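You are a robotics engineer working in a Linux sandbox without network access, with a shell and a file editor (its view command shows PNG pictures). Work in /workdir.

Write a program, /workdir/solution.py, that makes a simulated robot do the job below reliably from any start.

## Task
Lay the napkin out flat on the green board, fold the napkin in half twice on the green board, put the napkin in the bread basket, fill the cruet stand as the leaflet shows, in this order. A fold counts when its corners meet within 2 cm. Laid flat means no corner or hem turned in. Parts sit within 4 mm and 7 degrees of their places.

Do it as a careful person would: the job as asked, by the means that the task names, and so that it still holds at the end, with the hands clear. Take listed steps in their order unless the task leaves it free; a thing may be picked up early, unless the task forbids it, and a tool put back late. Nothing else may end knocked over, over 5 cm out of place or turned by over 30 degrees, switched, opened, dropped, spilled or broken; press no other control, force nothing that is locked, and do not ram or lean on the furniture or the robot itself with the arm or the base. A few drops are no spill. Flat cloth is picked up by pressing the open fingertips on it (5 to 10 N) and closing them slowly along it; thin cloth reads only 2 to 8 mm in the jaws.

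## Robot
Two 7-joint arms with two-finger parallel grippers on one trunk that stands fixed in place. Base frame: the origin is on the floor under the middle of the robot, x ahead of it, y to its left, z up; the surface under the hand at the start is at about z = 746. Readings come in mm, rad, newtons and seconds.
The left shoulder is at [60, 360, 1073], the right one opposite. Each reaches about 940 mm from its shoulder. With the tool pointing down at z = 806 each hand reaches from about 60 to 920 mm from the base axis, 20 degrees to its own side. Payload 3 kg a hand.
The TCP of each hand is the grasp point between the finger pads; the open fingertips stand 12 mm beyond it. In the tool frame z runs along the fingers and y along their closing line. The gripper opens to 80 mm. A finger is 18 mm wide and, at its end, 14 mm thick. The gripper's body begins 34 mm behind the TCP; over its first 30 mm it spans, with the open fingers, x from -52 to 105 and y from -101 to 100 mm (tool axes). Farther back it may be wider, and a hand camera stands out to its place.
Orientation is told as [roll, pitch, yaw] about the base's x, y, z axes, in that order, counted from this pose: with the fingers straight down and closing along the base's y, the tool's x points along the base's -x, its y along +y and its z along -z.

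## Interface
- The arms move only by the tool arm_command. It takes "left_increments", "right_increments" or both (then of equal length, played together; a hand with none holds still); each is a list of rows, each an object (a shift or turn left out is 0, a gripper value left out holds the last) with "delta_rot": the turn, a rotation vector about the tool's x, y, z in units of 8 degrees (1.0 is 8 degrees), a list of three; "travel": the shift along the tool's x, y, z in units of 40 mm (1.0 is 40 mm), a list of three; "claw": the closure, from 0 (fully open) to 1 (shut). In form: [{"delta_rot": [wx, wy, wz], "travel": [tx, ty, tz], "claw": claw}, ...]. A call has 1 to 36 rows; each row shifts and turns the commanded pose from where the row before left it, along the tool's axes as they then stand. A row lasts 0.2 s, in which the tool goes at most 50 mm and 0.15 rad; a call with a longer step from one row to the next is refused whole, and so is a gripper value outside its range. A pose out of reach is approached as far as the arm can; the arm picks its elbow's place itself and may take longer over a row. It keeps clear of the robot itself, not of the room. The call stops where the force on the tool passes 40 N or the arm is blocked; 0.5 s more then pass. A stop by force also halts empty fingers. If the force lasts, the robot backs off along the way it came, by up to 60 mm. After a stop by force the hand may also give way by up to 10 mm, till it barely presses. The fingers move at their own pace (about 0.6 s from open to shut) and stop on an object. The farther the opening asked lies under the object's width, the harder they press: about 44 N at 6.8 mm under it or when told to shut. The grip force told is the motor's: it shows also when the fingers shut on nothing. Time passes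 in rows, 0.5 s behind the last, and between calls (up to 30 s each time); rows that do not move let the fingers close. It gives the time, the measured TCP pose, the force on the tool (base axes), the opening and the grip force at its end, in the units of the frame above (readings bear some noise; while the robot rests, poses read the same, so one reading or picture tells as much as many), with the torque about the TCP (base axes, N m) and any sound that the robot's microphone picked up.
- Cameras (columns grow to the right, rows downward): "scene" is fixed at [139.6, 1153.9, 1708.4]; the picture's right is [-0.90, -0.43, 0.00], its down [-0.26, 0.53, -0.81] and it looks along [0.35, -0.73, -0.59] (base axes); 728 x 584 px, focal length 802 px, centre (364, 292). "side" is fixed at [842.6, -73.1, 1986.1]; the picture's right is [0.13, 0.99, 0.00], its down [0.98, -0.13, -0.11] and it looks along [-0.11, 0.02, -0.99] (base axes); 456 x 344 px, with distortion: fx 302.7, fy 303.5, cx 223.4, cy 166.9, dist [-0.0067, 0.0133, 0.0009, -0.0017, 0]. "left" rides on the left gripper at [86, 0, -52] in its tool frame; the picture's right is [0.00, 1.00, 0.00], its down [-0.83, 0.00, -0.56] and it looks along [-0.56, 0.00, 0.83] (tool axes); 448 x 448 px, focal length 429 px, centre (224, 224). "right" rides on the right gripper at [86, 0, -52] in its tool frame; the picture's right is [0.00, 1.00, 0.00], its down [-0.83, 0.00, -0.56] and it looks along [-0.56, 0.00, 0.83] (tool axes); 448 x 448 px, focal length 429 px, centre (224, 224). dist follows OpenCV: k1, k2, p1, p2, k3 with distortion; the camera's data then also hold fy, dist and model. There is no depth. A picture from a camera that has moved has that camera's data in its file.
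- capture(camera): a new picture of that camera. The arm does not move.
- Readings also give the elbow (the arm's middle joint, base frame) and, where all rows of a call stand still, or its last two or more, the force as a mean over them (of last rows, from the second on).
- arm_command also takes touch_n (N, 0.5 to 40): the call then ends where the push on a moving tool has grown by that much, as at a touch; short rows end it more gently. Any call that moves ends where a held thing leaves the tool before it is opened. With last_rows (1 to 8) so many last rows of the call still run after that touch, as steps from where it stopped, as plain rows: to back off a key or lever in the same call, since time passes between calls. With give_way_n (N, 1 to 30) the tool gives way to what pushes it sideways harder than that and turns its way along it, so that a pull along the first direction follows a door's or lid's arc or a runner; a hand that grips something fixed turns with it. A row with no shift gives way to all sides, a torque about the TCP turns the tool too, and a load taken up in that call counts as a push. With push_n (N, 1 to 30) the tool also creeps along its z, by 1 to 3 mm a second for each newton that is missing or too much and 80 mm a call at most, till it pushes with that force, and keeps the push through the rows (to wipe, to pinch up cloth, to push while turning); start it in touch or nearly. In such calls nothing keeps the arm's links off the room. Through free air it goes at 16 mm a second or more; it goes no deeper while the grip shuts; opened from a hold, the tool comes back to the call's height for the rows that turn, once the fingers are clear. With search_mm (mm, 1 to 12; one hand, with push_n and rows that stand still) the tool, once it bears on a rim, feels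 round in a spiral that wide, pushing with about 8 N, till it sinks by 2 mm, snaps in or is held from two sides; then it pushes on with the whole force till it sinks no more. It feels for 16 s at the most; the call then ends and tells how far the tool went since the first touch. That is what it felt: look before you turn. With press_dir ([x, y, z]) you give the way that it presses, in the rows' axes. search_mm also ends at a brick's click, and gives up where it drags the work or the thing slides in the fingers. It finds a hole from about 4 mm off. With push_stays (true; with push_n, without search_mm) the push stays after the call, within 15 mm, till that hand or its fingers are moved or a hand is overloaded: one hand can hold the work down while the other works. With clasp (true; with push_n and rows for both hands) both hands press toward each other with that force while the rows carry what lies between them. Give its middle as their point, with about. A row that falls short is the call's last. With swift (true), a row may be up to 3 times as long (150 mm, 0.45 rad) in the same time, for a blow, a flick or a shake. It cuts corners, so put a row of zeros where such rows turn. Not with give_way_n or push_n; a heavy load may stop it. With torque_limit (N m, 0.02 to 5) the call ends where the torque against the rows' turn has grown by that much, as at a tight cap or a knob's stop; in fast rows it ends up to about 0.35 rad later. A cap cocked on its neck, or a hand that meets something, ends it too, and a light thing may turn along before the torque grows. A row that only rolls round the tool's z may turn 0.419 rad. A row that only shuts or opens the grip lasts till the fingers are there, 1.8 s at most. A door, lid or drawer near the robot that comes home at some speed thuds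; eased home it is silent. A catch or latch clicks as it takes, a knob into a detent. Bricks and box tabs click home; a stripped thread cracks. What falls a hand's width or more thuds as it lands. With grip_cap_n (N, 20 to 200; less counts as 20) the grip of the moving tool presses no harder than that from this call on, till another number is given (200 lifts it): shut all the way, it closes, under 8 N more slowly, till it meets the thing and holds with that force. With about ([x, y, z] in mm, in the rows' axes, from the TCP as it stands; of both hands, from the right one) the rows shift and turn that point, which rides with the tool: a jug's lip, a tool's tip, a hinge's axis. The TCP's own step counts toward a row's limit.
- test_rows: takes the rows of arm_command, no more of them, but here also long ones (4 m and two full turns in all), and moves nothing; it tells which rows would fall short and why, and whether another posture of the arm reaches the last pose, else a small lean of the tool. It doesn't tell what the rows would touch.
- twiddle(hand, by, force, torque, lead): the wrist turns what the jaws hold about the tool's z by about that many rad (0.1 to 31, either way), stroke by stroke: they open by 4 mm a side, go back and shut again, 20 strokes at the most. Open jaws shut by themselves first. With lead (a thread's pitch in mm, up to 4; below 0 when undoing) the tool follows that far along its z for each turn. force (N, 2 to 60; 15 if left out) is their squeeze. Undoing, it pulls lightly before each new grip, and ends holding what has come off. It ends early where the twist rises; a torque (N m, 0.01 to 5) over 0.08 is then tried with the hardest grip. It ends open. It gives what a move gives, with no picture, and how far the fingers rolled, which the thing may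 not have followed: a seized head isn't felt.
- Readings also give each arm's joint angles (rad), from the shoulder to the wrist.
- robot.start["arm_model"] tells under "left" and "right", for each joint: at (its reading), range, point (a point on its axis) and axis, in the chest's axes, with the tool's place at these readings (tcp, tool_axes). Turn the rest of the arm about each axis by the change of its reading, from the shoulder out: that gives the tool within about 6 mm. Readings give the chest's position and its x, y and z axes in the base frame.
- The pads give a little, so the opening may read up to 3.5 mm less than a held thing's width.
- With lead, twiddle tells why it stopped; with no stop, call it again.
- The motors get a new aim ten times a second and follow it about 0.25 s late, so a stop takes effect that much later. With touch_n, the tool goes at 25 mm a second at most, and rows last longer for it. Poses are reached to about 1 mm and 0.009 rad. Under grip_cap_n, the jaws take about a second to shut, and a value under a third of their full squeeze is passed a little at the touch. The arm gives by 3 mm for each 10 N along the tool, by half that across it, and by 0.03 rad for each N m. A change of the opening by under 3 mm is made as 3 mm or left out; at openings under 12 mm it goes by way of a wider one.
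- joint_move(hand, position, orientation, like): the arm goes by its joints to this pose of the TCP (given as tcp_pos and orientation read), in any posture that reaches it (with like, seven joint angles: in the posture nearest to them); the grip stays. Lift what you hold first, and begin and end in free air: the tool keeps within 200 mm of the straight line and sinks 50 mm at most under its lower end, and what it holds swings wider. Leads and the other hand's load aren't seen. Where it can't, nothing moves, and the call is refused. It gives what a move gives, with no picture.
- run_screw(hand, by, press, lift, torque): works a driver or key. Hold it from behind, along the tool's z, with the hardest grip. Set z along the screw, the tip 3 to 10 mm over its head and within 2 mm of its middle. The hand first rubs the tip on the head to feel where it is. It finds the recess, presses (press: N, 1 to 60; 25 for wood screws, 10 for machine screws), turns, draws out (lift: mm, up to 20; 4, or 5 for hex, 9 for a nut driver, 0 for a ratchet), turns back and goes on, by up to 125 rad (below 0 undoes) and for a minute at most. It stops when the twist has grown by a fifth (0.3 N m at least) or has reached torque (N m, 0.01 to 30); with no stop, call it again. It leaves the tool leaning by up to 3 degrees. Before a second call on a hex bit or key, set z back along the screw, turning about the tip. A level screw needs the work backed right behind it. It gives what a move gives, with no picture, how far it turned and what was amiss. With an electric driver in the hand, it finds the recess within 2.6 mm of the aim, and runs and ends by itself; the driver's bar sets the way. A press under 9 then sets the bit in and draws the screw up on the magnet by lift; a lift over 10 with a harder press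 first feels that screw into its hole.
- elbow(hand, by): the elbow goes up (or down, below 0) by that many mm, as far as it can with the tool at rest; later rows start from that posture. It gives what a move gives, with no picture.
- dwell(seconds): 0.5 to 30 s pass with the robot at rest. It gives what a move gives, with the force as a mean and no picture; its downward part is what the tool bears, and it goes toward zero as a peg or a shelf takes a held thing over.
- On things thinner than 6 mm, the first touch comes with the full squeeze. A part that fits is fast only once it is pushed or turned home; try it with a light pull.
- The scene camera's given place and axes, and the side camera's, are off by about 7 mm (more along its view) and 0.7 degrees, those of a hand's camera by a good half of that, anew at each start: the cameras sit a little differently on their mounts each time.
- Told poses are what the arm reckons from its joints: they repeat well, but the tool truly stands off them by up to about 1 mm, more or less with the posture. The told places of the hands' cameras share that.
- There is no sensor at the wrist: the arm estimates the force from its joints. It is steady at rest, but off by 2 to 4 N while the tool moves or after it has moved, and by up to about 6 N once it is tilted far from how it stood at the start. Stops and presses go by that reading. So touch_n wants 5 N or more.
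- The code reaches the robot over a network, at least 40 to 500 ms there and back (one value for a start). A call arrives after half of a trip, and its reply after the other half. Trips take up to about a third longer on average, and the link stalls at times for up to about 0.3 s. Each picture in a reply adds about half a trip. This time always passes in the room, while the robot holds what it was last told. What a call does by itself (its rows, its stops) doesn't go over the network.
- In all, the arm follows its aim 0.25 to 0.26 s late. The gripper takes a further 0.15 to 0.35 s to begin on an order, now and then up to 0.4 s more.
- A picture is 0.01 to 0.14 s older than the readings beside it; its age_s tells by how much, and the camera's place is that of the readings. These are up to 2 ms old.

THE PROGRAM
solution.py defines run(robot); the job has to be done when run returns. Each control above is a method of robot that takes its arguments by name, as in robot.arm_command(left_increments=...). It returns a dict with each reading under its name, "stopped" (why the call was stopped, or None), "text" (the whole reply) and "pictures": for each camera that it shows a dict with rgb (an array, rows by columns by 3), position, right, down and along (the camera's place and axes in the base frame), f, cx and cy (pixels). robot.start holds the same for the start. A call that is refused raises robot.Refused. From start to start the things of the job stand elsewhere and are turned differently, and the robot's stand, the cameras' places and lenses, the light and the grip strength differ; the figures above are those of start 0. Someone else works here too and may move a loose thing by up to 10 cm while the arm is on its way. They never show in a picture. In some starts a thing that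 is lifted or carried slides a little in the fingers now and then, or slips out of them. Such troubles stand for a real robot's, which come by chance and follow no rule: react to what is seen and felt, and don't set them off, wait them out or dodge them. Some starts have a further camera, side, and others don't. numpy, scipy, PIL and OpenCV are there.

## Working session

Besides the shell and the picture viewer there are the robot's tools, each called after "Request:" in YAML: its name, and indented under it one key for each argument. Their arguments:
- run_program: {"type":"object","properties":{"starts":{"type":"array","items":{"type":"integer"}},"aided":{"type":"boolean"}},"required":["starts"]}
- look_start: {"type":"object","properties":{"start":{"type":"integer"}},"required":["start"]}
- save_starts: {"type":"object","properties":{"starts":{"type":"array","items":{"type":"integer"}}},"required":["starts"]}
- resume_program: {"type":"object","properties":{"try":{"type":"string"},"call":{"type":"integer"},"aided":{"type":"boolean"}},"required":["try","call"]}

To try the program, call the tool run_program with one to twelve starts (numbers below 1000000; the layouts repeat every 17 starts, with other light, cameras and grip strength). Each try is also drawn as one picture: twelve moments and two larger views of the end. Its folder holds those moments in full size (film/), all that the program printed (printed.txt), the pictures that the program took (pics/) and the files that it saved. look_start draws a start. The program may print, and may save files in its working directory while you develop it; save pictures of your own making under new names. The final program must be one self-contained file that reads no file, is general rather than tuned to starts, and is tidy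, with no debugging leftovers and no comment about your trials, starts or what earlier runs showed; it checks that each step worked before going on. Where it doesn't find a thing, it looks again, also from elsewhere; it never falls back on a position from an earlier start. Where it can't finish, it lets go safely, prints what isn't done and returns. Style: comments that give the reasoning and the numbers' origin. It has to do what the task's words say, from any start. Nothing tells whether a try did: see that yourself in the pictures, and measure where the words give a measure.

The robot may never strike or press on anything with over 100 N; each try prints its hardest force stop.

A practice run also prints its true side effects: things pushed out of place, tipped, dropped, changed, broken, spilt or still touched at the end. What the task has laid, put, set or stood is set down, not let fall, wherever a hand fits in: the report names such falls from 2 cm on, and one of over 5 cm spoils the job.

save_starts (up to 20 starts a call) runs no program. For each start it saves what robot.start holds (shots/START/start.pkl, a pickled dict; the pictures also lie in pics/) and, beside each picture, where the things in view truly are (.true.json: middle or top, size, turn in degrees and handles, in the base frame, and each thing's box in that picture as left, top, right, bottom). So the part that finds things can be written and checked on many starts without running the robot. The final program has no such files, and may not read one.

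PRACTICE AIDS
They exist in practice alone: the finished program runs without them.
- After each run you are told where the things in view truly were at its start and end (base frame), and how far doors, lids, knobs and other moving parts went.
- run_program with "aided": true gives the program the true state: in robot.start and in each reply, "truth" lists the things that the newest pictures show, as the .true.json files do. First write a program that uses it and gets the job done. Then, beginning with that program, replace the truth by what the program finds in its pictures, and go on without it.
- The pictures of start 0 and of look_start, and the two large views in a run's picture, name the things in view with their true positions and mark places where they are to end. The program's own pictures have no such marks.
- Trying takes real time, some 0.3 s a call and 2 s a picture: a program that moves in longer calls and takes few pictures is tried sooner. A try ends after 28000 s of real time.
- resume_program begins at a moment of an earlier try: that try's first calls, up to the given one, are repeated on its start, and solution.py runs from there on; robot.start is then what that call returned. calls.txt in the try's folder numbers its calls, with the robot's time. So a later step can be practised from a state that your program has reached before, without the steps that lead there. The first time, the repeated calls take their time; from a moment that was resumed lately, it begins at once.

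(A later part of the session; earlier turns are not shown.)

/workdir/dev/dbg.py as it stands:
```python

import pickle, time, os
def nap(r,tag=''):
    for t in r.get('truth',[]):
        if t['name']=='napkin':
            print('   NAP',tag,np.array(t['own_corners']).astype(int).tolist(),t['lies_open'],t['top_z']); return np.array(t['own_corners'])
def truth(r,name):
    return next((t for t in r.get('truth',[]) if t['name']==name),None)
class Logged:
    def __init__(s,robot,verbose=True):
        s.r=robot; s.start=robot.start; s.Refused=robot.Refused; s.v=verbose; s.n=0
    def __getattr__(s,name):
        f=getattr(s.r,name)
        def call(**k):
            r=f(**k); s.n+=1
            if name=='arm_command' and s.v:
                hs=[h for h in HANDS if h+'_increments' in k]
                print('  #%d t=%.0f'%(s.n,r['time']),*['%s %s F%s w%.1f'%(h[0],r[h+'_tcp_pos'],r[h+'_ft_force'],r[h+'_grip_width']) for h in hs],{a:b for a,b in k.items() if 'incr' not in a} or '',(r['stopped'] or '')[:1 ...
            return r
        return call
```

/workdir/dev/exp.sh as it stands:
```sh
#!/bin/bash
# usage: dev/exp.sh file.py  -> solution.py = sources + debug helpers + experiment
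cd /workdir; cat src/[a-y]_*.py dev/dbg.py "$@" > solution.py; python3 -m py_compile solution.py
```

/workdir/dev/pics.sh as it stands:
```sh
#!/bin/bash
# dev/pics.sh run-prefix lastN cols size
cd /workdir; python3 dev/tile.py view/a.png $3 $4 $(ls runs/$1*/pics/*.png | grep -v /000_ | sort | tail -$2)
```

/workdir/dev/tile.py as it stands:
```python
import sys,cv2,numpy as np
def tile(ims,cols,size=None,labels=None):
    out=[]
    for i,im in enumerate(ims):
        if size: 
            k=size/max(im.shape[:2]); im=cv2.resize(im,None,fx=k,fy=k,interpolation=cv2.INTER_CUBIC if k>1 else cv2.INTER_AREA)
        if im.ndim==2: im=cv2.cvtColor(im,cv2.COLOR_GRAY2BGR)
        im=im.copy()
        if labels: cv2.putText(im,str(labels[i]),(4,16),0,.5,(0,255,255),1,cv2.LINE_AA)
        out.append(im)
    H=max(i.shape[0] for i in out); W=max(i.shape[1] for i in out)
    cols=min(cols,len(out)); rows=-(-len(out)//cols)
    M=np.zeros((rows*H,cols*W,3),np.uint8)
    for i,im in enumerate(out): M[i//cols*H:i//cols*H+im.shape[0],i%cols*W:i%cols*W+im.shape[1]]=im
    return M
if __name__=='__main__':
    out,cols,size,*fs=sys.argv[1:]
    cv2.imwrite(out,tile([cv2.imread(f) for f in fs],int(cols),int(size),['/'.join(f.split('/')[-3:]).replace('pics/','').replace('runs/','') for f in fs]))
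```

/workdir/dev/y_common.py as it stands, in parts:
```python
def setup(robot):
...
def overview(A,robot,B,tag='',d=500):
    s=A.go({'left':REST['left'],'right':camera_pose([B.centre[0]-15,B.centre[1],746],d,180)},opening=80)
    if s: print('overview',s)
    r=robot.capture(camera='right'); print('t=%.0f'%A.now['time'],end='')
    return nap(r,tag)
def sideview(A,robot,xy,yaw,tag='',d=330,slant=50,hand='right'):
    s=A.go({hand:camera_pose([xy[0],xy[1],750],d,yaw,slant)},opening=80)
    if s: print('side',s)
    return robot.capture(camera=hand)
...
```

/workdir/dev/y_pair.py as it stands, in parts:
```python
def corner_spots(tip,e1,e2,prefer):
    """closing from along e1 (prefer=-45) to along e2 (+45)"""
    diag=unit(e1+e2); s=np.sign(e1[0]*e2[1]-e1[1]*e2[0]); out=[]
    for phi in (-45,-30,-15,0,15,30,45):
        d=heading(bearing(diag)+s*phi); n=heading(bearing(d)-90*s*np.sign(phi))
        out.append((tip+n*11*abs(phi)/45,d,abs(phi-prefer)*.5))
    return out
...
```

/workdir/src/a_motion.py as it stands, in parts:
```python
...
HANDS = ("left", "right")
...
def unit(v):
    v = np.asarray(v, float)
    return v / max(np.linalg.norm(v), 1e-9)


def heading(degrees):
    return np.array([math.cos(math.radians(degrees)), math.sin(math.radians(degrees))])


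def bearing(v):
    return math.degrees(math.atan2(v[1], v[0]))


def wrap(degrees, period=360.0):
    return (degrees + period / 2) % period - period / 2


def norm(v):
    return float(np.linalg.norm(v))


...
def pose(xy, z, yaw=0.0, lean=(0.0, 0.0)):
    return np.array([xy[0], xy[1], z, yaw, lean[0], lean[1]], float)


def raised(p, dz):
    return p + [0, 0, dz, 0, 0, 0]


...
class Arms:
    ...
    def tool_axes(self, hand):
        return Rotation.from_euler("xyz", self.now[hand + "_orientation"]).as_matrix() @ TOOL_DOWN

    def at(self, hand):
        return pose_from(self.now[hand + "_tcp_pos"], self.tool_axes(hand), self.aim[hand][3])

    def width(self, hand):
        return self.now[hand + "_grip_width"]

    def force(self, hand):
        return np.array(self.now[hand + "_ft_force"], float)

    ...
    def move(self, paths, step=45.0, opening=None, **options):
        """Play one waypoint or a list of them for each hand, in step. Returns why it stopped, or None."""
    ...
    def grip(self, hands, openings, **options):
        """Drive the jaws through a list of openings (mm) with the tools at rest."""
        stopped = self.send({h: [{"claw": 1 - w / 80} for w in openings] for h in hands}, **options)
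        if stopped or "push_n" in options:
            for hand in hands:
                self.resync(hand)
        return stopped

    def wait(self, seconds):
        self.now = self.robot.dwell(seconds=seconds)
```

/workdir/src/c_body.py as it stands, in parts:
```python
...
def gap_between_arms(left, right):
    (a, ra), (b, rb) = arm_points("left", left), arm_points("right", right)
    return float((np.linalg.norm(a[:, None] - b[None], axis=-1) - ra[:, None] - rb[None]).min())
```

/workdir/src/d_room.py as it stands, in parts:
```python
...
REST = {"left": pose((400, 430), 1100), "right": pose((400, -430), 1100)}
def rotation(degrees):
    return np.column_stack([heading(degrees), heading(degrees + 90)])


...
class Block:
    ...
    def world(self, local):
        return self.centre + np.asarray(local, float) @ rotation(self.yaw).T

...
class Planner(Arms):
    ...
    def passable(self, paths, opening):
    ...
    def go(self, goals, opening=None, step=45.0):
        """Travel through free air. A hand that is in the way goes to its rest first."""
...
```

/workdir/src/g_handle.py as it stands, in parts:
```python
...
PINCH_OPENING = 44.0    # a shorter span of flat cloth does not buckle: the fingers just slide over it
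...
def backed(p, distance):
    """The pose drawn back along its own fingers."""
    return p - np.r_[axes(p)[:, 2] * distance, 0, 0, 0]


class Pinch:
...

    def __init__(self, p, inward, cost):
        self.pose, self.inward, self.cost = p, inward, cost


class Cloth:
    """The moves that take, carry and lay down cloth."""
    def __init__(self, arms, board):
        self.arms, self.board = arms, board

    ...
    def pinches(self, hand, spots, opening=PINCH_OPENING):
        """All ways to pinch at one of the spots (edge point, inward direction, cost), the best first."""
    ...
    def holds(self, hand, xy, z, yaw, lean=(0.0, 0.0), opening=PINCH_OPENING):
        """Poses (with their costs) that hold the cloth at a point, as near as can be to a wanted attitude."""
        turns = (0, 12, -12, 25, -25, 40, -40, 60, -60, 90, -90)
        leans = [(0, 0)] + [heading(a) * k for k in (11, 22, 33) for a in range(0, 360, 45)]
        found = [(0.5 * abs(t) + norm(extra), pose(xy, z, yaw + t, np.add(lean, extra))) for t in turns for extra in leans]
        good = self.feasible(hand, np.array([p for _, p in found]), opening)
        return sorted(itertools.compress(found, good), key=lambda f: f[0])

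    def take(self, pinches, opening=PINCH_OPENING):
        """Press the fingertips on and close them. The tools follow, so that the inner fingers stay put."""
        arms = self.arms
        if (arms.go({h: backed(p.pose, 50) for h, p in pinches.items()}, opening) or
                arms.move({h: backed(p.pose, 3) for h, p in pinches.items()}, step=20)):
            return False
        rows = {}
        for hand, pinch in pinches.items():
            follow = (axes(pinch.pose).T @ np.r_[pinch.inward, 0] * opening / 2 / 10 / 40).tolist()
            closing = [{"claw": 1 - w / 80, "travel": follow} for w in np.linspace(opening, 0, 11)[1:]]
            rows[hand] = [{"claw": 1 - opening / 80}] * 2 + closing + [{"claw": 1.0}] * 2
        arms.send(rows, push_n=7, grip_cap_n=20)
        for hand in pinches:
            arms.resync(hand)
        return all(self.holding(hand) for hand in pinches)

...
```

View /workdir/view/a.png

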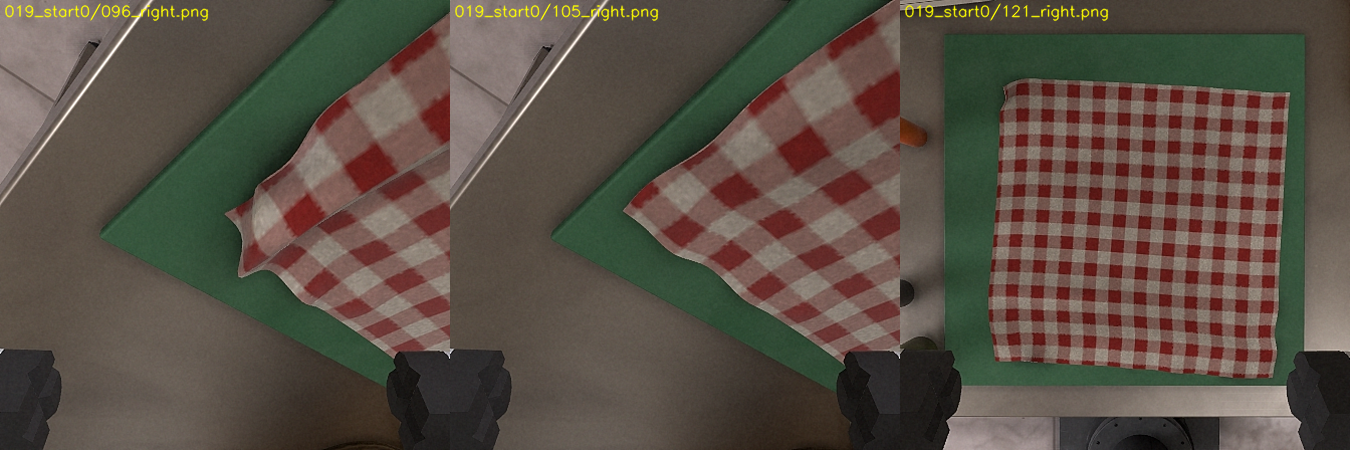

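```bash
cd /workdir; cat >> dev/y_pair.py <<'E'
def iron(A,C,h,tip,out,z=746,gap=2,force=10,yaws=None):
    best=None
    for yaw in yaws or [wrap(bearing(out),180)+k for k in (-180,0,180)]:
        L=C.holds(h,tip-out*22,z+13.5+gap,yaw,opening=0)
        if L and (best is None or L[0][0]<best[0]): best=L[0]
    q=best[1]; s=q.copy(); s[:2]=tip-out*75
    print('iron',q.round(),A.go({h:raised(s,40)},opening=0))
    A.move({h:[s,q]},step=12); A.grip([h],[0]*4,push_n=force); A.move({h:raised(A.aim[h],50)},step=25)
def fold(A,C,robot,K,moves,prefer,height=85,endlean=25,z=766):
    """moves: hand->(corner, partner along moving hem, target corner, target's partner)"""
    P={};Q={}
    for h,(i,j,k,l) in moves.items():
        e1,e2=unit(K[j]-K[i]),unit(K[k]-K[i]); f1,f2=unit(K[l]-K[k]),-e2
        best=None
        for p in C.pinches(h,corner_spots(K[i],e1,e2,prefer[h]))[:8]:
            closed=p.pose[:2]+p.inward*22; ab=np.linalg.solve(np.column_stack([e1,e2]),closed-K[i])
            L=C.holds(h,K[k]+ab[0]*f1+ab[1]*f2,z,p.pose[3],-e2*endlean)
            if L and (best is None or L[0][0]+p.cost<best[0]): best=(L[0][0]+p.cost,p,L[0][1])
        P[h],Q[h]=best[1:]; print(h,best[0],P[h].pose.round(),Q[h].round())
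    ok=C.take(P); print(ok,[A.width(h) for h in HANDS])
    if not ok: raise SystemExit
    W={}
    for h in P:
        s=A.aim[h]; W[h]=[]
        for t,up in ((.03,.3),(.15,.65),(.35,.95),(.55,1),(.8,.75),(.95,.35),(1,0)):
            W[h].append(raised(s+(Q[h]-s)*t,up*height))
    print(A.passable(W,0),A.move(W,step=20))
    return P,Q
E
cat > dev/y5.py <<'E'
def run(robot):
    robot=Logged(robot,0); A,B=setup(robot); C=Cloth(A,B)
    K=nap(robot.capture(camera='scene'))[:,:2]
    iron(A,C,'left',K[0]+K[2]-K[1],unit(K[3]-K[1]))
    K=overview(A,robot,B)[:,:2]
    P,Q=fold(A,C,robot,K,{'left':(3,2,0,1),'right':(2,3,1,0)},{'left':0,'right':-45})
    nap(robot.capture(camera='scene'),'laid'); robot.capture(camera='right'); robot.capture(camera='left')
    A.grip(HANDS,[14,14])
    A.move({h:backed(A.aim[h],40) for h in HANDS},step=15)
    robot.capture(camera='right'); robot.capture(camera='left')
    overview(A,robot,B)
    sideview(A,robot,B.world((-100,-100)),60,d=250)
E
dev/exp.sh dev/y_common.py dev/y_pair.py dev/y5.py
```

```text
(no output)
```

Request:
resume_program:
  try: "019_start0"
  call: 92
  aided: true

```text
start 0: the program ran to its end; ended at 206 s after 12 calls; force stops 0; side effects: napkin is still touched; picture: runs/020_start0/film.png
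truly, at the start (base frame, mm): napkin middle [586.0, -309.0, 758.0], its own corners [[638.0, -295.0, 740.0], [674.0, -344.0, 762.0], [602.0, -392.0, 778.0], [512.0, -215.0, 741.0]], 29% lying open; green board top [645.0, 40.0, 746.0], turned 90.0 degrees; bread basket top [860.0, -352.0, 745.0], turned -89.0 degrees; cruet stand middle [739.0, 482.0, 796.0], turned -112.0 degrees; oil cruet middle [476.0, 279.0, 810.0], turned -132.0 degrees; chilli oil bottle middle [731.0, 284.0, 789.0], turned -150.0 degrees; vinegar cruet middle [606.0, 373.0, 810.0], turned -104.0 degrees; salt shaker middle [603.0, 552.0, 773.0], turned 129.0 degrees; toothpick holder middle [612.0, 479.0, 771.0], turned -154.0 degrees; pepper shaker middle [548.0, 302.0, 773.0], turned 99.0 degrees; cruet stand leaflet middle [965.0, 375.0, 873.0], turned -84.0 degrees
truly, at the end (base frame, mm): napkin middle [633.0, 26.0, 748.0], its own corners [[470.0, 187.0, 747.0], [474.0, -138.0, 749.0], [791.0, -109.0, 746.0], [750.0, 154.0, 748.0]], 90% lying open; green board top [645.0, 40.0, 746.0], turned 90.0 degrees; bread basket top [860.0, -352.0, 745.0], turned -89.0 degrees; cruet stand middle [739.0, 482.0, 796.0], turned -112.0 degrees; oil cruet middle [476.0, 279.0, 810.0], turned -132.0 degrees; chilli oil bottle middle [731.0, 284.0, 789.0], turned -150.0 degrees; vinegar cruet middle [606.0, 373.0, 810.0], turned -104.0 degrees; salt shaker middle [603.0, 552.0, 773.0], turned 129.0 degrees; toothpick holder middle [612.0, 479.0, 771.0], turned -154.0 degrees; pepper shaker middle [548.0, 302.0, 773.0], turned 99.0 degrees; bread basket middle [860.0, -352.0, 760.0], turned -89.0 degrees; cruet stand leaflet middle [965.0, 375.0, 873.0], turned -84.0 degrees
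   NAP  [[469, 190, 747], [451, -131, 749], [781, -152, 747], [782, 175, 766]] 0.98 766.0
iron [ 783.  154.  762. -137.    8.    8.] None
t=194   NAP  [[469, 191, 747], [457, -129, 749], [787, -147, 747], [788, 180, 766]] 0.98 766.0
left 12.0 [767. 160. 760. -46.  -6.   6.] [504. 153. 766. -46.  25.  -1.]
right 0.0 [ 777. -118.  760.   -2.    0.   -0.] [469. -79. 766.  -2.  25.  -1.]
False [0.0, 0.0]
```

```bash
cd /workdir; dev/pics.sh 020 8 4 400
```

```text
(no output)
```

View /workdir/view/a.png

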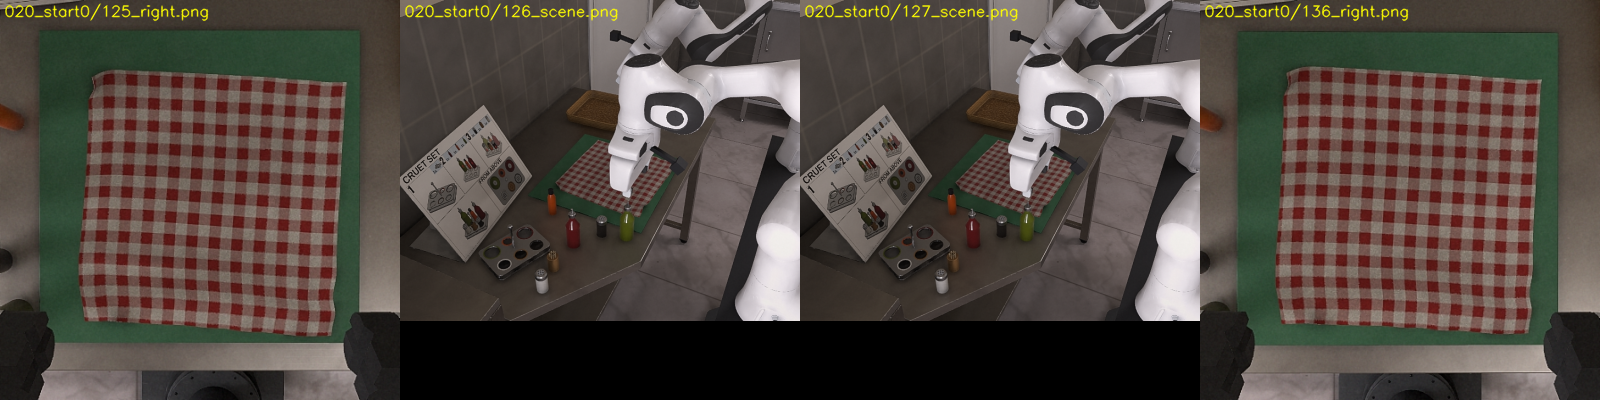

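```bash
cd /workdir; ls runs/020_start0/film/; cat > dev/y6.py <<'E'
def run(robot):
    robot=Logged(robot,1); A,B=setup(robot); C=Cloth(A,B)
    print(robot.start['text'][:900])
    robot.capture(camera='right'); robot.capture(camera='left')
    A.move({h:raised(A.aim[h],30) for h in HANDS},step=15)
    robot.capture(camera='right'); nap(robot.capture(camera='left'))
E
dev/exp.sh dev/y_common.py dev/y_pair.py dev/y6.py; tail -3 runs/020_start0/calls.txt
```

```text
00_123s.png
01_132s.png
02_140s.png
03_149s.png
04_159s.png
05_170s.png
06_170s.png
07_171s.png
08_182s.png
09_194s.png
10_206s.png
11_206s.png
102 201.4 s arm_command
103 202.7 s arm_command
104 206.3 s arm_command
```

Request:
resume_program:
  try: "020_start0"
  call: 104
  aided: true

```text
start 0: the program ran to its end; ended at 209 s after 6 calls; force stops 0; side effects: none; picture: runs/021_start0/film.png
truly, at the start (base frame, mm): napkin middle [586.0, -309.0, 758.0], its own corners [[638.0, -295.0, 740.0], [674.0, -344.0, 762.0], [602.0, -392.0, 778.0], [512.0, -215.0, 741.0]], 29% lying open; green board top [645.0, 40.0, 746.0], turned 90.0 degrees; bread basket top [860.0, -352.0, 745.0], turned -89.0 degrees; cruet stand middle [739.0, 482.0, 796.0], turned -112.0 degrees; oil cruet middle [476.0, 279.0, 810.0], turned -132.0 degrees; chilli oil bottle middle [731.0, 284.0, 789.0], turned -150.0 degrees; vinegar cruet middle [606.0, 373.0, 810.0], turned -104.0 degrees; salt shaker middle [603.0, 552.0, 773.0], turned 129.0 degrees; toothpick holder middle [612.0, 479.0, 771.0], turned -154.0 degrees; pepper shaker middle [548.0, 302.0, 773.0], turned 99.0 degrees; cruet stand leaflet middle [965.0, 375.0, 873.0], turned -84.0 degrees
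truly, at the end (base frame, mm): napkin middle [633.0, 27.0, 747.0], its own corners [[470.0, 186.0, 747.0], [473.0, -138.0, 749.0], [792.0, -135.0, 747.0], [776.0, 176.0, 758.0]], 96% lying open; green board top [645.0, 40.0, 746.0], turned 90.0 degrees; bread basket top [860.0, -352.0, 745.0], turned -89.0 degrees; cruet stand middle [739.0, 482.0, 796.0], turned -112.0 degrees; oil cruet middle [476.0, 279.0, 810.0], turned -132.0 degrees; chilli oil bottle middle [731.0, 284.0, 789.0], turned -150.0 degrees; vinegar cruet middle [606.0, 373.0, 810.0], turned -104.0 degrees; salt shaker middle [603.0, 552.0, 773.0], turned 129.0 degrees; toothpick holder middle [612.0, 479.0, 771.0], turned -154.0 degrees; pepper shaker middle [548.0, 302.0, 773.0], turned 99.0 degrees; bread basket middle [860.0, -352.0, 760.0], turned -89.0 degrees; cruet stand leaflet middle [965.0, 375.0, 873.0], turned -84.0 degrees
time: 206.3
left_tcp_pos: [752.2, 144.9, 760.6]
left_orientation: [-0.004, 0.131, -0.801]
left_ft_force: [1.1, 2.7, 7.2]
left_mean force: [1.55, 2.55, 7.0]
left_torque: [0.0, 0.03, -0.15]
left_grip_width: 0.0
left_grasp_force: 23.7
left_joint angles: [0.372, 1.049, -0.086, 1.222, 0.021, 0.991, -0.489]
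left_elbow: [356.0, 252.1, 1158.9]
right_tcp_pos: [778.2, -95.9, 759.6]
right_orientation: [0.003, -0.005, -0.028]
right_ft_force: [1.4, -1.2, 6.7]
right_mean force: [1.52, -1.25, 6.84]
right_torque: [0.1, 0.03, 0.06]
right_grip_width: 0.0
right_grasp_force: 32.5
right_joint angles: [0.318, 1.131, 0.054, 1.093, -0.059, 0.913, 0.405]
right_elbow: [363.9, -256.0, 1133.1]
left joints allow a turn about the tool's z of: [3.491, -2.793]
right joints allow a turn about the tool's z of: [1.745, -4.363]
chest position: [-0.4, -0.0, 1073.1]
chest axes: [[1.0, 0.0, 0.0004], [0.0, 1.0, 0.0], [-0.0004,
  #4 t=209 l [750.0, 144.2, 786.5] F[1.6, 0.8, -1.7] w0.0 r [776.9, -96.4, 784.2] F[0.8, -1.8, -0.3] w0.0  
   NAP  [[470, 186, 747], [473, -138, 749], [792, -135, 747], [776, 176, 758]] 0.96 758.0
```

```bash
cd /workdir; dev/pics.sh 021 4 4 400
```

```text
(no output)
```

View /workdir/view/a.png

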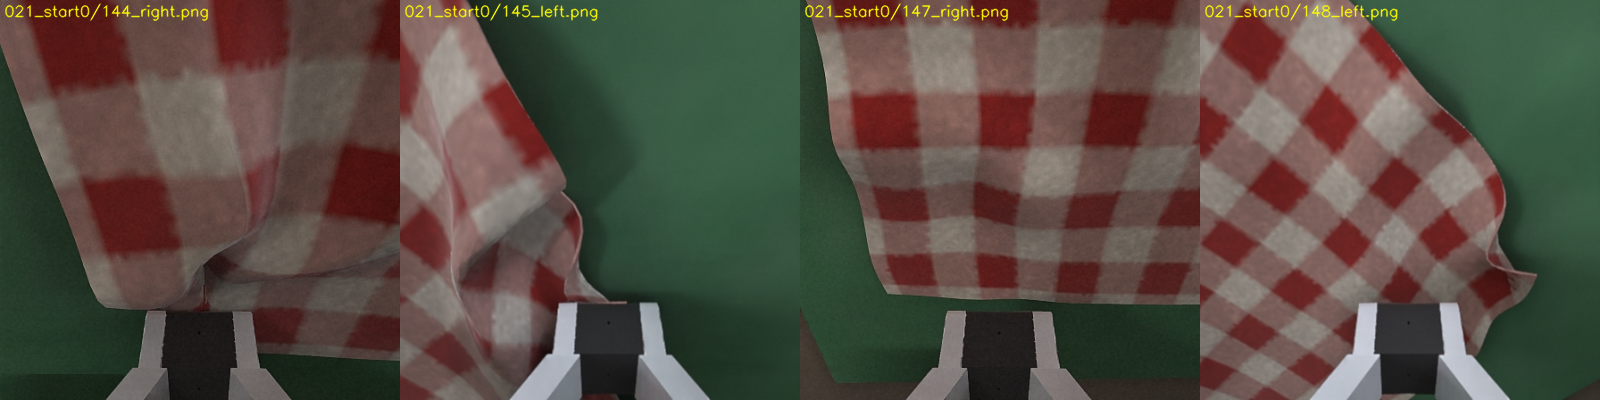

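```bash
cd /workdir; cat > dev/y6.py <<'E'
def run(robot):
    robot=Logged(robot,0); A,B=setup(robot); C=Cloth(A,B)
    for h,xy,yaw in (('right',(700,-60),0),('right',(520,-60),120),('left',(720,100),-50)):
        o='left' if h=='right' else 'right'
        A.go({o:REST[o]})
        for tilt in (-2,-1,0,1,2):
            p=pose(xy,759.5,yaw,heading(yaw+90)*tilt)
            A.go({h:raised(p,30)},opening=44) if tilt==-2 else None
            A.move({h:raised(p,5)},step=20); A.wait(.5); X=A.tool_axes(h)[:,0]
            t0=np.array(A.now[h+'_torque'])@X; f0=A.force(h)[2]; out=[]
            for F in (7,14):
                A.grip([h],[44]*6,push_n=F)
                out.append('F %.1f T %.2f z %.1f tilt %.2f'%(A.force(h)[2]-f0,np.array(A.now[h+'_torque'])@X-t0,A.at(h)[2],A.at(h)[4:]@heading(yaw+90)))
            print(h,tilt,'free %.2f %.1f'%(t0,f0),out)
        p=pose(xy,759.5,yaw,heading(yaw+90)*2); A.move({h:raised(p,5)},step=20); A.wait(.5); t0=np.array(A.now[h+'_torque'])@X
        A.grip([h],[44]*15,push_n=10,give_way_n=1)
        print('  giveway','F %.1f T %.2f tilt %.2f'%(A.force(h)[2],np.array(A.now[h+'_torque'])@X-t0,A.at(h)[4:]@heading(yaw+90)),A.at(h)[:3])
        A.move({h:raised(A.aim[h],40)})
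E
dev/exp.sh dev/y_common.py dev/y_pair.py dev/y6.py
```

```text
(no output)
```

Request:
resume_program:
  try: "019_start0"
  call: 92
  aided: true

```text
start 0: the program ran to its end; ended at 303 s after 79 calls; force stops 0; side effects: none; picture: runs/022_start0/film.png
truly, at the start (base frame, mm): napkin middle [586.0, -309.0, 758.0], its own corners [[638.0, -295.0, 740.0], [674.0, -344.0, 762.0], [602.0, -392.0, 778.0], [512.0, -215.0, 741.0]], 29% lying open; green board top [645.0, 40.0, 746.0], turned 90.0 degrees; bread basket top [860.0, -352.0, 745.0], turned -89.0 degrees; cruet stand middle [739.0, 482.0, 796.0], turned -112.0 degrees; oil cruet middle [476.0, 279.0, 810.0], turned -132.0 degrees; chilli oil bottle middle [731.0, 284.0, 789.0], turned -150.0 degrees; vinegar cruet middle [606.0, 373.0, 810.0], turned -104.0 degrees; salt shaker middle [603.0, 552.0, 773.0], turned 129.0 degrees; toothpick holder middle [612.0, 479.0, 771.0], turned -154.0 degrees; pepper shaker middle [548.0, 302.0, 773.0], turned 99.0 degrees; cruet stand leaflet middle [965.0, 375.0, 873.0], turned -84.0 degrees
truly, at the end (base frame, mm): napkin middle [625.0, 24.0, 747.0], its own corners [[469.0, 190.0, 747.0], [452.0, -130.0, 749.0], [782.0, -152.0, 747.0], [784.0, 174.0, 766.0]], 98% lying open; green board top [645.0, 40.0, 746.0], turned 90.0 degrees; bread basket top [860.0, -352.0, 745.0], turned -89.0 degrees; cruet stand middle [739.0, 482.0, 796.0], turned -112.0 degrees; oil cruet middle [476.0, 279.0, 810.0], turned -132.0 degrees; chilli oil bottle middle [731.0, 284.0, 789.0], turned -150.0 degrees; vinegar cruet middle [606.0, 373.0, 810.0], turned -104.0 degrees; salt shaker middle [603.0, 552.0, 773.0], turned 129.0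 degrees; toothpick holder middle [612.0, 479.0, 771.0], turned -154.0 degrees; pepper shaker middle [548.0, 302.0, 773.0], turned 99.0 degrees; cruet stand leaflet middle [965.0, 375.0, 873.0], turned -84.0 degrees
right -2 free -0.22 -0.8 ['F 9.2 T -0.07 z 759.9 tilt -1.20', 'F 14.4 T -0.24 z 759.7 tilt -0.91']
right -1 free -0.19 0.7 ['F 5.5 T -0.07 z 760.2 tilt -1.60', 'F 13.0 T -0.52 z 759.9 tilt -0.97']
right 0 free -0.23 0.4 ['F 6.5 T -0.10 z 759.6 tilt -0.51', 'F 15.1 T -0.19 z 759.3 tilt -0.11']
right 1 free -0.16 -0.5 ['F 8.5 T 0.13 z 759.6 tilt 0.00', 'F 15.0 T 0.25 z 759.5 tilt 0.00']
right 2 free 0.14 1.1 ['F 7.6 T 0.19 z 760.4 tilt 1.60', 'F 13.4 T 0.27 z 760.2 tilt 1.32']
  giveway F 8.0 T -0.08 tilt -0.00 [699.7 -59.3 759.5]
right -2 free -0.04 0.2 ['F 6.4 T -0.24 z 760.3 tilt -1.49', 'F 13.6 T -0.44 z 760.0 tilt -1.20']
right -1 free -0.01 1.0 ['F 6.1 T -0.14 z 760.2 tilt -1.20', 'F 11.3 T -0.31 z 760.0 tilt -1.03']
right 0 free 0.11 -0.4 ['F 8.1 T -0.30 z 759.6 tilt -0.40', 'F 15.2 T -0.45 z 759.4 tilt -0.06']
right 1 free 0.16 -0.5 ['F 7.5 T 0.00 z 759.5 tilt 0.17', 'F 14.6 T 0.11 z 759.4 tilt 0.11']
right 2 free 0.12 -0.1 ['F 7.0 T -0.04 z 760.4 tilt 1.78', 'F 12.6 T 0.37 z 760.0 tilt 1.26']
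  giveway F 10.5 T -0.12 tilt 0.11 [519.  -59.5 759.6]
left -2 free -0.18 1.5 ['F 5.0 T -0.07 z 760.5 tilt -1.32', 'F 13.2 T -0.17 z 759.9 tilt -0.80']
left -1 free -0.04 2.7 ['F 3.6 T 0.00 z 760.7 tilt -1.83', 'F 10.4 T -0.42 z 760.4 tilt -1.20']
left 0 free 0.01 -0.2 ['F 7.9 T -0.27 z 759.7 tilt -0.17', 'F 14.5 T -0.29 z 759.4 tilt -0.06']
left 1 free -0.01 0.9 ['F 5.9 T 0.04 z 759.8 tilt 0.12', 'F 13.7 T 0.07 z 759.6 tilt 0.11']
left 2 free 0.11 0.4 ['F 6.6 T 0.30 z 760.5 tilt 1.49', 'F 13.5 T 0.52 z 760.3 tilt 1.20']
  giveway F 8.2 T -0.28 tilt -0.10 [720.  102.4 759.8]
```

```bash
cd /workdir; python3 - <<'E'
p='src/g_handle.py'; s=open(p).read()
s=s.replace('''        rows = {}
        for hand, pinch''','''        arms.grip(pinches, [opening] * 9, push_n=10, give_way_n=1, grip_cap_n=20)
        rows = {}
        for hand, pinch''')
s=s.replace('''[{"claw": 1 - opening / 80}] * 2 + closing''','closing').replace("push_n=7, grip_cap_n=20)","push_n=9)")
open(p,'w').write(s)
p='dev/y_pair.py'; s=open(p).read()
s=s.replace("n*11*abs(phi)/45","n*20*abs(phi)/45")
open(p,'w').write(s)
p='dev/y5.py'; s=open(p).read()
s=s.replace("""    iron(A,C,'left',K[0]+K[2]-K[1],unit(K[3]-K[1]))
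    K=overview(A,robot,B)[:,:2]
""","""    K[3]=K[3]+(8,8); A.go({'right':REST['right']})
""")
open(p,'w').write(s)
E
dev/exp.sh dev/y_common.py dev/y_pair.py dev/y5.py
```

```text
(no output)
```

Request:
resume_program:
  try: "019_start0"
  call: 92
  aided: true

```text
start 0: the program ran to its end; ended at 211 s after 19 calls; force stops 0; side effects: none; picture: runs/023_start0/film.png
truly, at the start (base frame, mm): napkin middle [586.0, -309.0, 758.0], its own corners [[638.0, -295.0, 740.0], [674.0, -344.0, 762.0], [602.0, -392.0, 778.0], [512.0, -215.0, 741.0]], 29% lying open; green board top [645.0, 40.0, 746.0], turned 90.0 degrees; bread basket top [860.0, -352.0, 745.0], turned -89.0 degrees; cruet stand middle [739.0, 482.0, 796.0], turned -112.0 degrees; oil cruet middle [476.0, 279.0, 810.0], turned -132.0 degrees; chilli oil bottle middle [731.0, 284.0, 789.0], turned -150.0 degrees; vinegar cruet middle [606.0, 373.0, 810.0], turned -104.0 degrees; salt shaker middle [603.0, 552.0, 773.0], turned 129.0 degrees; toothpick holder middle [612.0, 479.0, 771.0], turned -154.0 degrees; pepper shaker middle [548.0, 302.0, 773.0], turned 99.0 degrees; cruet stand leaflet middle [965.0, 375.0, 873.0], turned -84.0 degrees
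truly, at the end (base frame, mm): napkin middle [527.0, 32.0, 750.0], its own corners [[452.0, 189.0, 747.0], [449.0, -132.0, 750.0], [498.0, -103.0, 751.0], [552.0, 175.0, 748.0]], 45% lying open; green board top [645.0, 40.0, 746.0], turned 90.0 degrees; bread basket top [860.0, -352.0, 745.0], turned -89.0 degrees; cruet stand middle [739.0, 482.0, 796.0], turned -112.0 degrees; oil cruet middle [476.0, 279.0, 810.0], turned -132.0 degrees; chilli oil bottle middle [731.0, 284.0, 789.0], turned -150.0 degrees; vinegar cruet middle [606.0, 373.0, 810.0], turned -104.0 degrees; salt shaker middle [603.0, 552.0, 773.0], turned 129.0 degrees; toothpick holder middle [612.0, 479.0, 771.0], turned -154.0 degrees; pepper shaker middle [548.0, 302.0, 773.0], turned 99.0 degrees; bread basket middle [860.0, -352.0, 760.0], turned -89.0 degrees
   NAP  [[469, 190, 747], [451, -131, 749], [781, -152, 747], [782, 175, 766]] 0.98 766.0
left 24.0 [769. 163. 760. -46. -11.  12.] [503. 153. 766. -46.  25.  -1.]
right 0.0 [ 762. -122.  760.   -3.    0.   -0.] [473. -82. 766.  -3.  25.  -2.]
True [2.2, 2.2]
True None
   NAP laid [[454, 191, 747], [448, -131, 750], [496, -98, 755], [499, 152, 774]] 0.44 774.0
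t=206   NAP  [[452, 189, 747], [449, -132, 750], [498, -103, 751], [552, 175, 748]] 0.45 772.0
```

```bash
cd /workdir; dev/pics.sh 023 7 4 400
```

```text
(no output)
```

View /workdir/view/a.png

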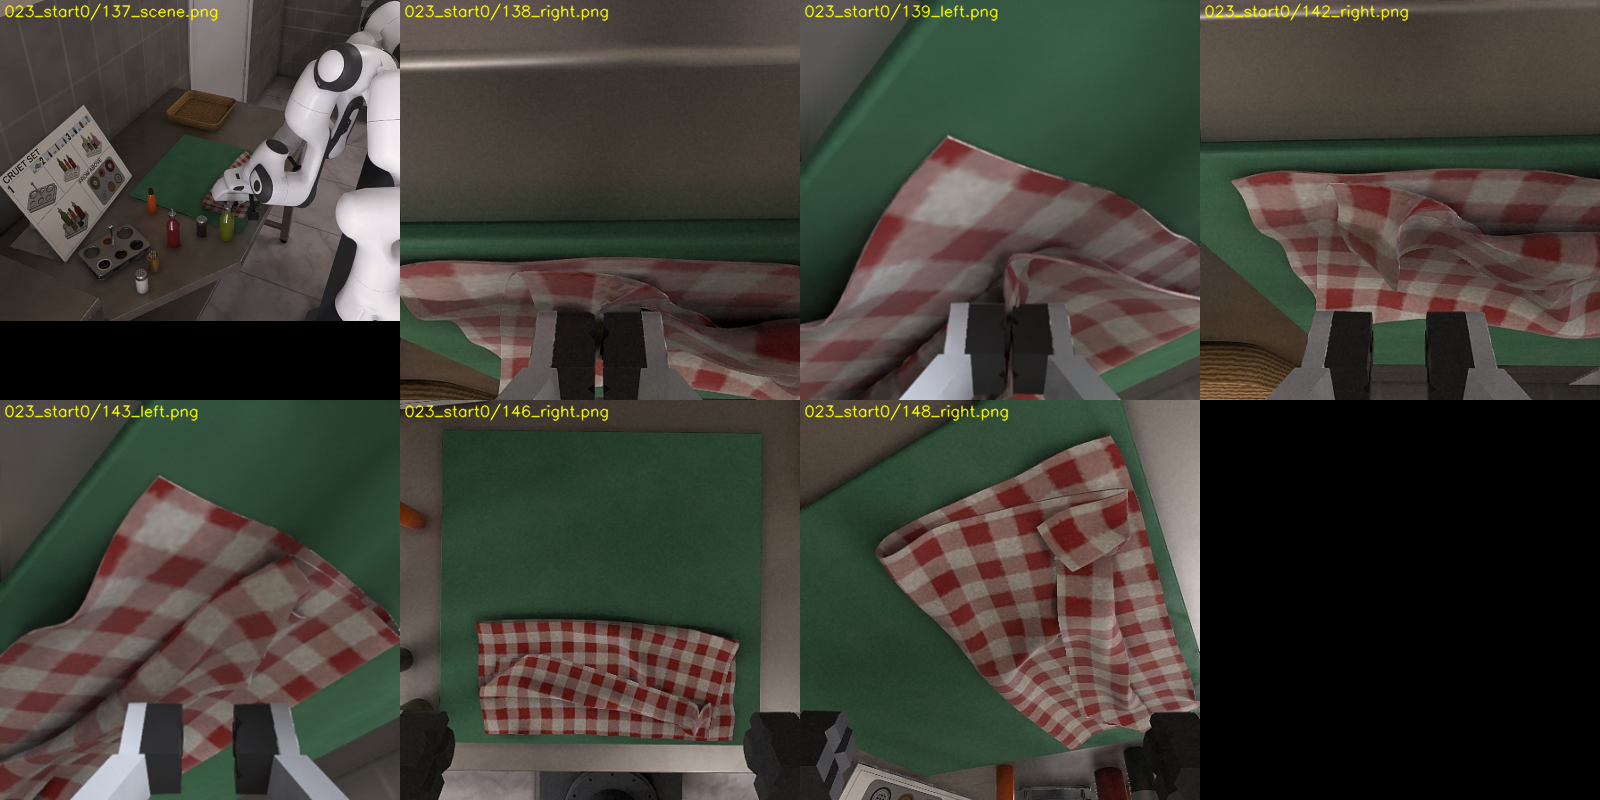

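```bash
cd /workdir; python3 - <<'E'
p='src/g_handle.py'; s=open(p).read()
s=s.replace('''    def __init__(self, p, inward, cost):
        self.pose, self.inward, self.cost = p, inward, cost''','''    def __init__(self, p, inward, cost):
        self.pose, self.inward, self.cost = p, inward, cost''')
s=s.replace("def take(self, pinches, opening=PINCH_OPENING):","def take(self, pinches, opening=PINCH_OPENING, share=1.0):").replace("* opening / 2 / 10 / 40","* share * opening / 2 / 10 / 40")
open(p,'w').write(s)
E
cat >> dev/y_pair.py <<'E'
def carry(A,goal,rise):
    """swing the pair to goal poses keeping their distance"""
    s=dict(A.aim); W={h:[] for h in HANDS}; half=norm(s['left'][:2]-s['right'][:2])/2
    b0=bearing(s['left']-s['right']); b1=bearing(goal['left']-goal['right'])
    for t in np.linspace(0,1,7)[1:]:
        m={h:s[h]+(goal[h]-s[h])*t for h in HANDS}; mid=(m['left'][:2]+m['right'][:2])/2
        for h,k in zip(HANDS,(1,-1)):
            m[h][:2]=mid+k*half*heading(b0+wrap(b1-b0)*t); W[h].append(m[h])
    print('carry',A.passable(W,0),A.move(W,step=30))
def midfold(A,C,robot,a,b,end_mid,end_line,travel,drop,op=44,lean=0):
    """a: left hand's point, b: right hand's; end_line: bearing right->left at the end; travel: unit"""
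    n=heading(bearing(a-b)+90); half=norm(a-b)/2; cand={}
    for h,xy,k in (('left',a,1),('right',b,-1)):
        e=end_mid+k*half*heading(end_line); cand[h]=[]
        for p in C.pinches(h,[(xy-n*(7+op/2),n,0)],op)[:10]:
            rho=wrap(end_line-bearing(a-b))
            cand[h]+=[(c+p.cost,p,q) for c,q in C.holds(h,e,766,p.pose[3]+rho,rotation(rho)@p.pose[4:]*.5,opening=24)[:4]]
    for l,r in sorted(itertools.product(cand['left'],cand['right']),key=lambda x:x[0][0]+x[1][0]):
        if gap_between_arms(l[1].pose,r[1].pose)>5 and gap_between_arms(l[2],r[2])>5: break
    else: print('none'); raise SystemExit
    P={'left':l[1],'right':r[1]}; Q={'left':l[2],'right':r[2]}
    print([(P[h].pose.round().tolist(),Q[h].round().tolist()) for h in HANDS])
    ok=C.take(P,op,0.01); print(ok,[A.width(h) for h in HANDS])
    if not ok: raise SystemExit
    A.move({h:raised(A.aim[h],drop+20) for h in HANDS},step=20)
    nap(robot.capture(camera='scene'),'hang')
    at=lambda d,z:{h:Q[h]+np.r_[-travel*d,z,0,0,0] for h in HANDS}
    carry(A,at(drop+50,drop+15),0)
    W=[at(drop+20,drop-10),at(70,45),at(30,12),at(0,0)]
    print(A.move({h:[w[h] for w in W] for h in HANDS},step=20))
    nap(robot.capture(camera='scene'),'laid')
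    A.grip(HANDS,[20,20])
    A.move({h:A.aim[h]+np.r_[travel*25,45,0,0,0] for h in HANDS},step=15)
E
cat > dev/y7.py <<'E'
def run(robot):
    robot=Logged(robot,0); A,B=setup(robot); C=Cloth(A,B)
    K=nap(robot.capture(camera='scene'))[:,:2]; K[3]=K[3]+(18,10); A.go({'right':REST['right']})
    a,b=(K[0]+K[3])/2,(K[1]+K[2])/2; u=unit(b-a)
    midfold(A,C,robot,a+u*35,b-u*35,B.world((-15,-90)),180,np.array([0,-1.]),150)
    K=overview(A,robot,B)[:,:2]
    sideview(A,robot,B.world((-20,-20)),60,d=300)
    m0,m1=(K[0]+K[3])/2,(K[1]+K[2])/2; c=(m0+m1)/2; n=np.array([0,-1.])
    n=heading(bearing(m0-m1)+90); n*=-np.sign(n[1])
    midfold(A,C,robot,c+n*22,c+n*140,B.world((-90,-40)),90,np.array([-1.,0]),150)
    overview(A,robot,B)
    sideview(A,robot,B.world((-20,-20)),60,d=300)
E
dev/exp.sh dev/y_common.py dev/y_pair.py dev/y7.py
```

```text
(no output)
```

Request:
resume_program:
  try: "019_start0"
  call: 92
  aided: true

```text
start 0: the program ran to its end; ended at 221 s after 18 calls; force stops 0; side effects: none; picture: runs/024_start0/film.png
truly, at the start (base frame, mm): napkin middle [586.0, -309.0, 758.0], its own corners [[638.0, -295.0, 740.0], [674.0, -344.0, 762.0], [602.0, -392.0, 778.0], [512.0, -215.0, 741.0]], 29% lying open; green board top [645.0, 40.0, 746.0], turned 90.0 degrees; bread basket top [860.0, -352.0, 745.0], turned -89.0 degrees; cruet stand middle [739.0, 482.0, 796.0], turned -112.0 degrees; oil cruet middle [476.0, 279.0, 810.0], turned -132.0 degrees; chilli oil bottle middle [731.0, 284.0, 789.0], turned -150.0 degrees; vinegar cruet middle [606.0, 373.0, 810.0], turned -104.0 degrees; salt shaker middle [603.0, 552.0, 773.0], turned 129.0 degrees; toothpick holder middle [612.0, 479.0, 771.0], turned -154.0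 degrees; pepper shaker middle [548.0, 302.0, 773.0], turned 99.0 degrees; cruet stand leaflet middle [965.0, 375.0, 873.0], turned -84.0 degrees
truly, at the end (base frame, mm): napkin middle [609.0, 104.0, 759.0], its own corners [[472.0, 168.0, 747.0], [746.0, 34.0, 747.0], [757.0, 47.0, 747.0], [495.0, 201.0, 747.0]], 31% lying open; green board top [645.0, 40.0, 746.0], turned 90.0 degrees; bread basket top [860.0, -352.0, 745.0], turned -89.0 degrees; cruet stand middle [739.0, 482.0, 796.0], turned -112.0 degrees; oil cruet middle [476.0, 279.0, 810.0], turned -132.0 degrees; chilli oil bottle middle [731.0, 284.0, 789.0], turned -150.0 degrees; vinegar cruet middle [606.0, 373.0, 810.0], turned -104.0 degrees; salt shaker middle [603.0, 552.0, 773.0], turned 129.0 degrees; toothpick holder middle [612.0, 479.0, 771.0], turned -154.0 degrees; pepper shaker middle [548.0, 302.0, 773.0], turned 99.0 degrees; bread basket middle [860.0, -352.0, 760.0], turned -89.0 degrees
   NAP  [[469, 190, 747], [451, -131, 749], [781, -152, 747], [782, 175, 766]] 0.98 766.0
[([633.0, 153.0, 760.0, -93.0, 1.0, 16.0], [500.0, -50.0, 766.0, 0.0, 3.0, 0.0]), ([618.0, -107.0, 760.0, 87.0, 0.0, 8.0], [760.0, -50.0, 766.0, 180.0, -4.0, 0.0])]
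True [2.0, 2.0]
   NAP hang [[637, 181, 762], [610, -138, 766], [617, -154, 786], [652, 168, 773]] 0.09 929.0
carry True the left hand fell short by 19 mm
the left hand fell short by 262 mm
   NAP laid [[486, 174, 765], [774, 34, 771], [789, 35, 791], [508, 190, 775]] 0.1 934.0
t=216   NAP  [[472, 168, 747], [746, 34, 747], [757, 47, 747], [495, 201, 747]] 0.31 797.0
none
```

```bash
cd /workdir; dev/pics.sh 024 8 4 400
```

```text
(no output)
```

View /workdir/view/a.png

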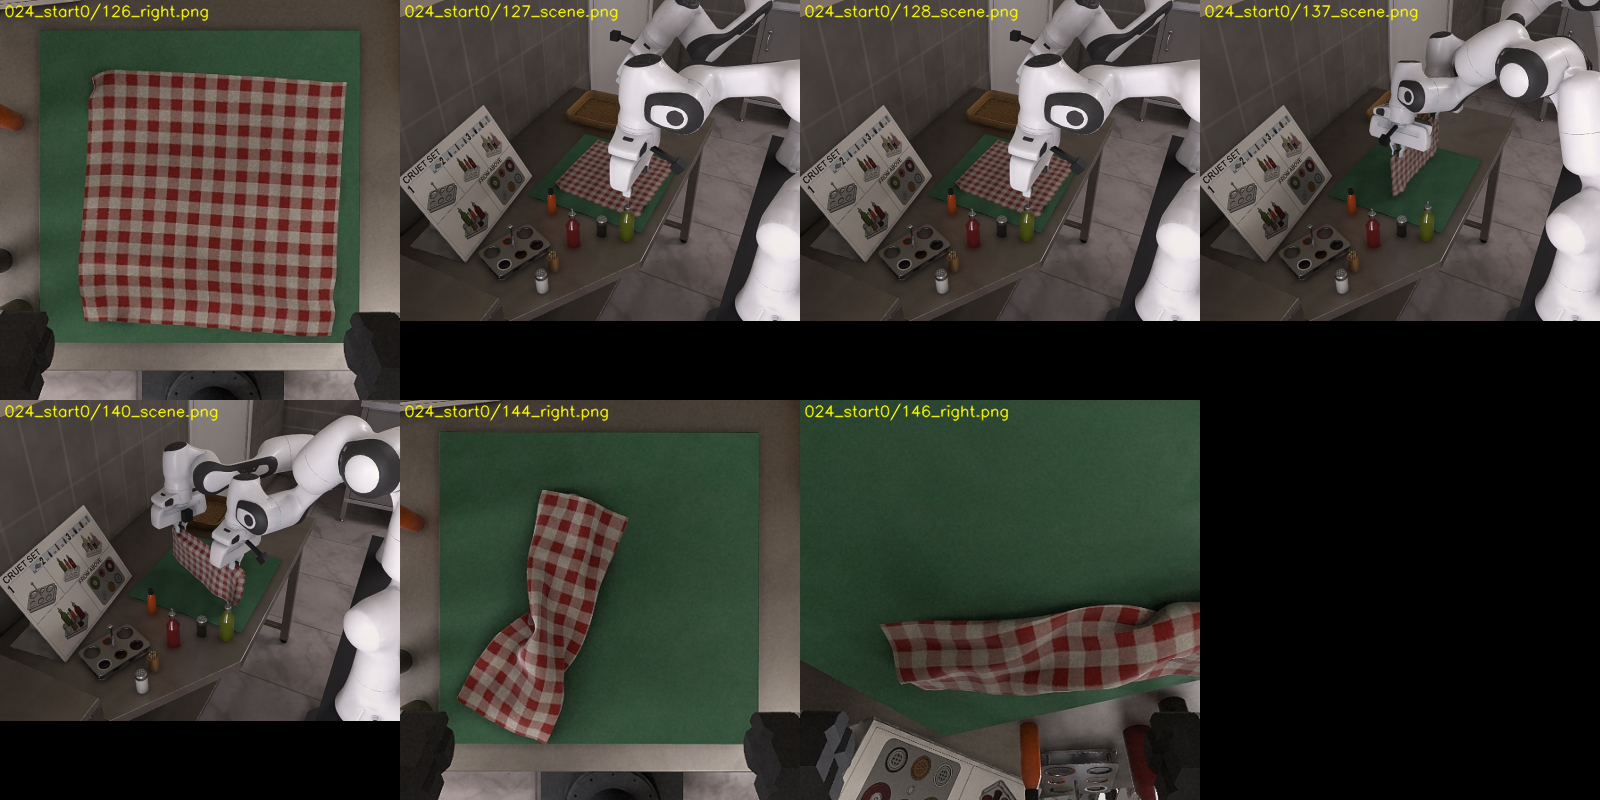

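```bash
cd /workdir; cat > dev/y7.py <<'E'
def run(robot):
    robot=Logged(robot,0); A,B=setup(robot); C=Cloth(A,B)
    K=nap(robot.capture(camera='scene'))[:,:2]; K[3]=K[3]+(18,10); A.go({'right':REST['right']})
    a,b=(K[0]+K[3])/2-(8,0),(K[1]+K[2])/2-(8,0); u=unit(b-a)
    n=heading(225)
    midfold(A,C,robot,a+u*35,b-u*35,B.world((-5,-15))+n*70,135,n,150)
    K=overview(A,robot,B)[:,:2]
    sideview(A,robot,B.world((-20,-20)),130,d=300)
    m0,m1=(K[0]+K[3])/2,(K[1]+K[2])/2; c=(m0+m1)/2
    n=heading(bearing(m0-m1)+90); n*=-np.sign(n[1])
    midfold(A,C,robot,c+n*22,c+n*140,B.world((-90,-40)),90,np.array([-1.,0]),150)
    overview(A,robot,B)
    sideview(A,robot,B.world((-20,-20)),60,d=300)
E
dev/exp.sh dev/y_common.py dev/y_pair.py dev/y7.py
```

```text
(no output)
```

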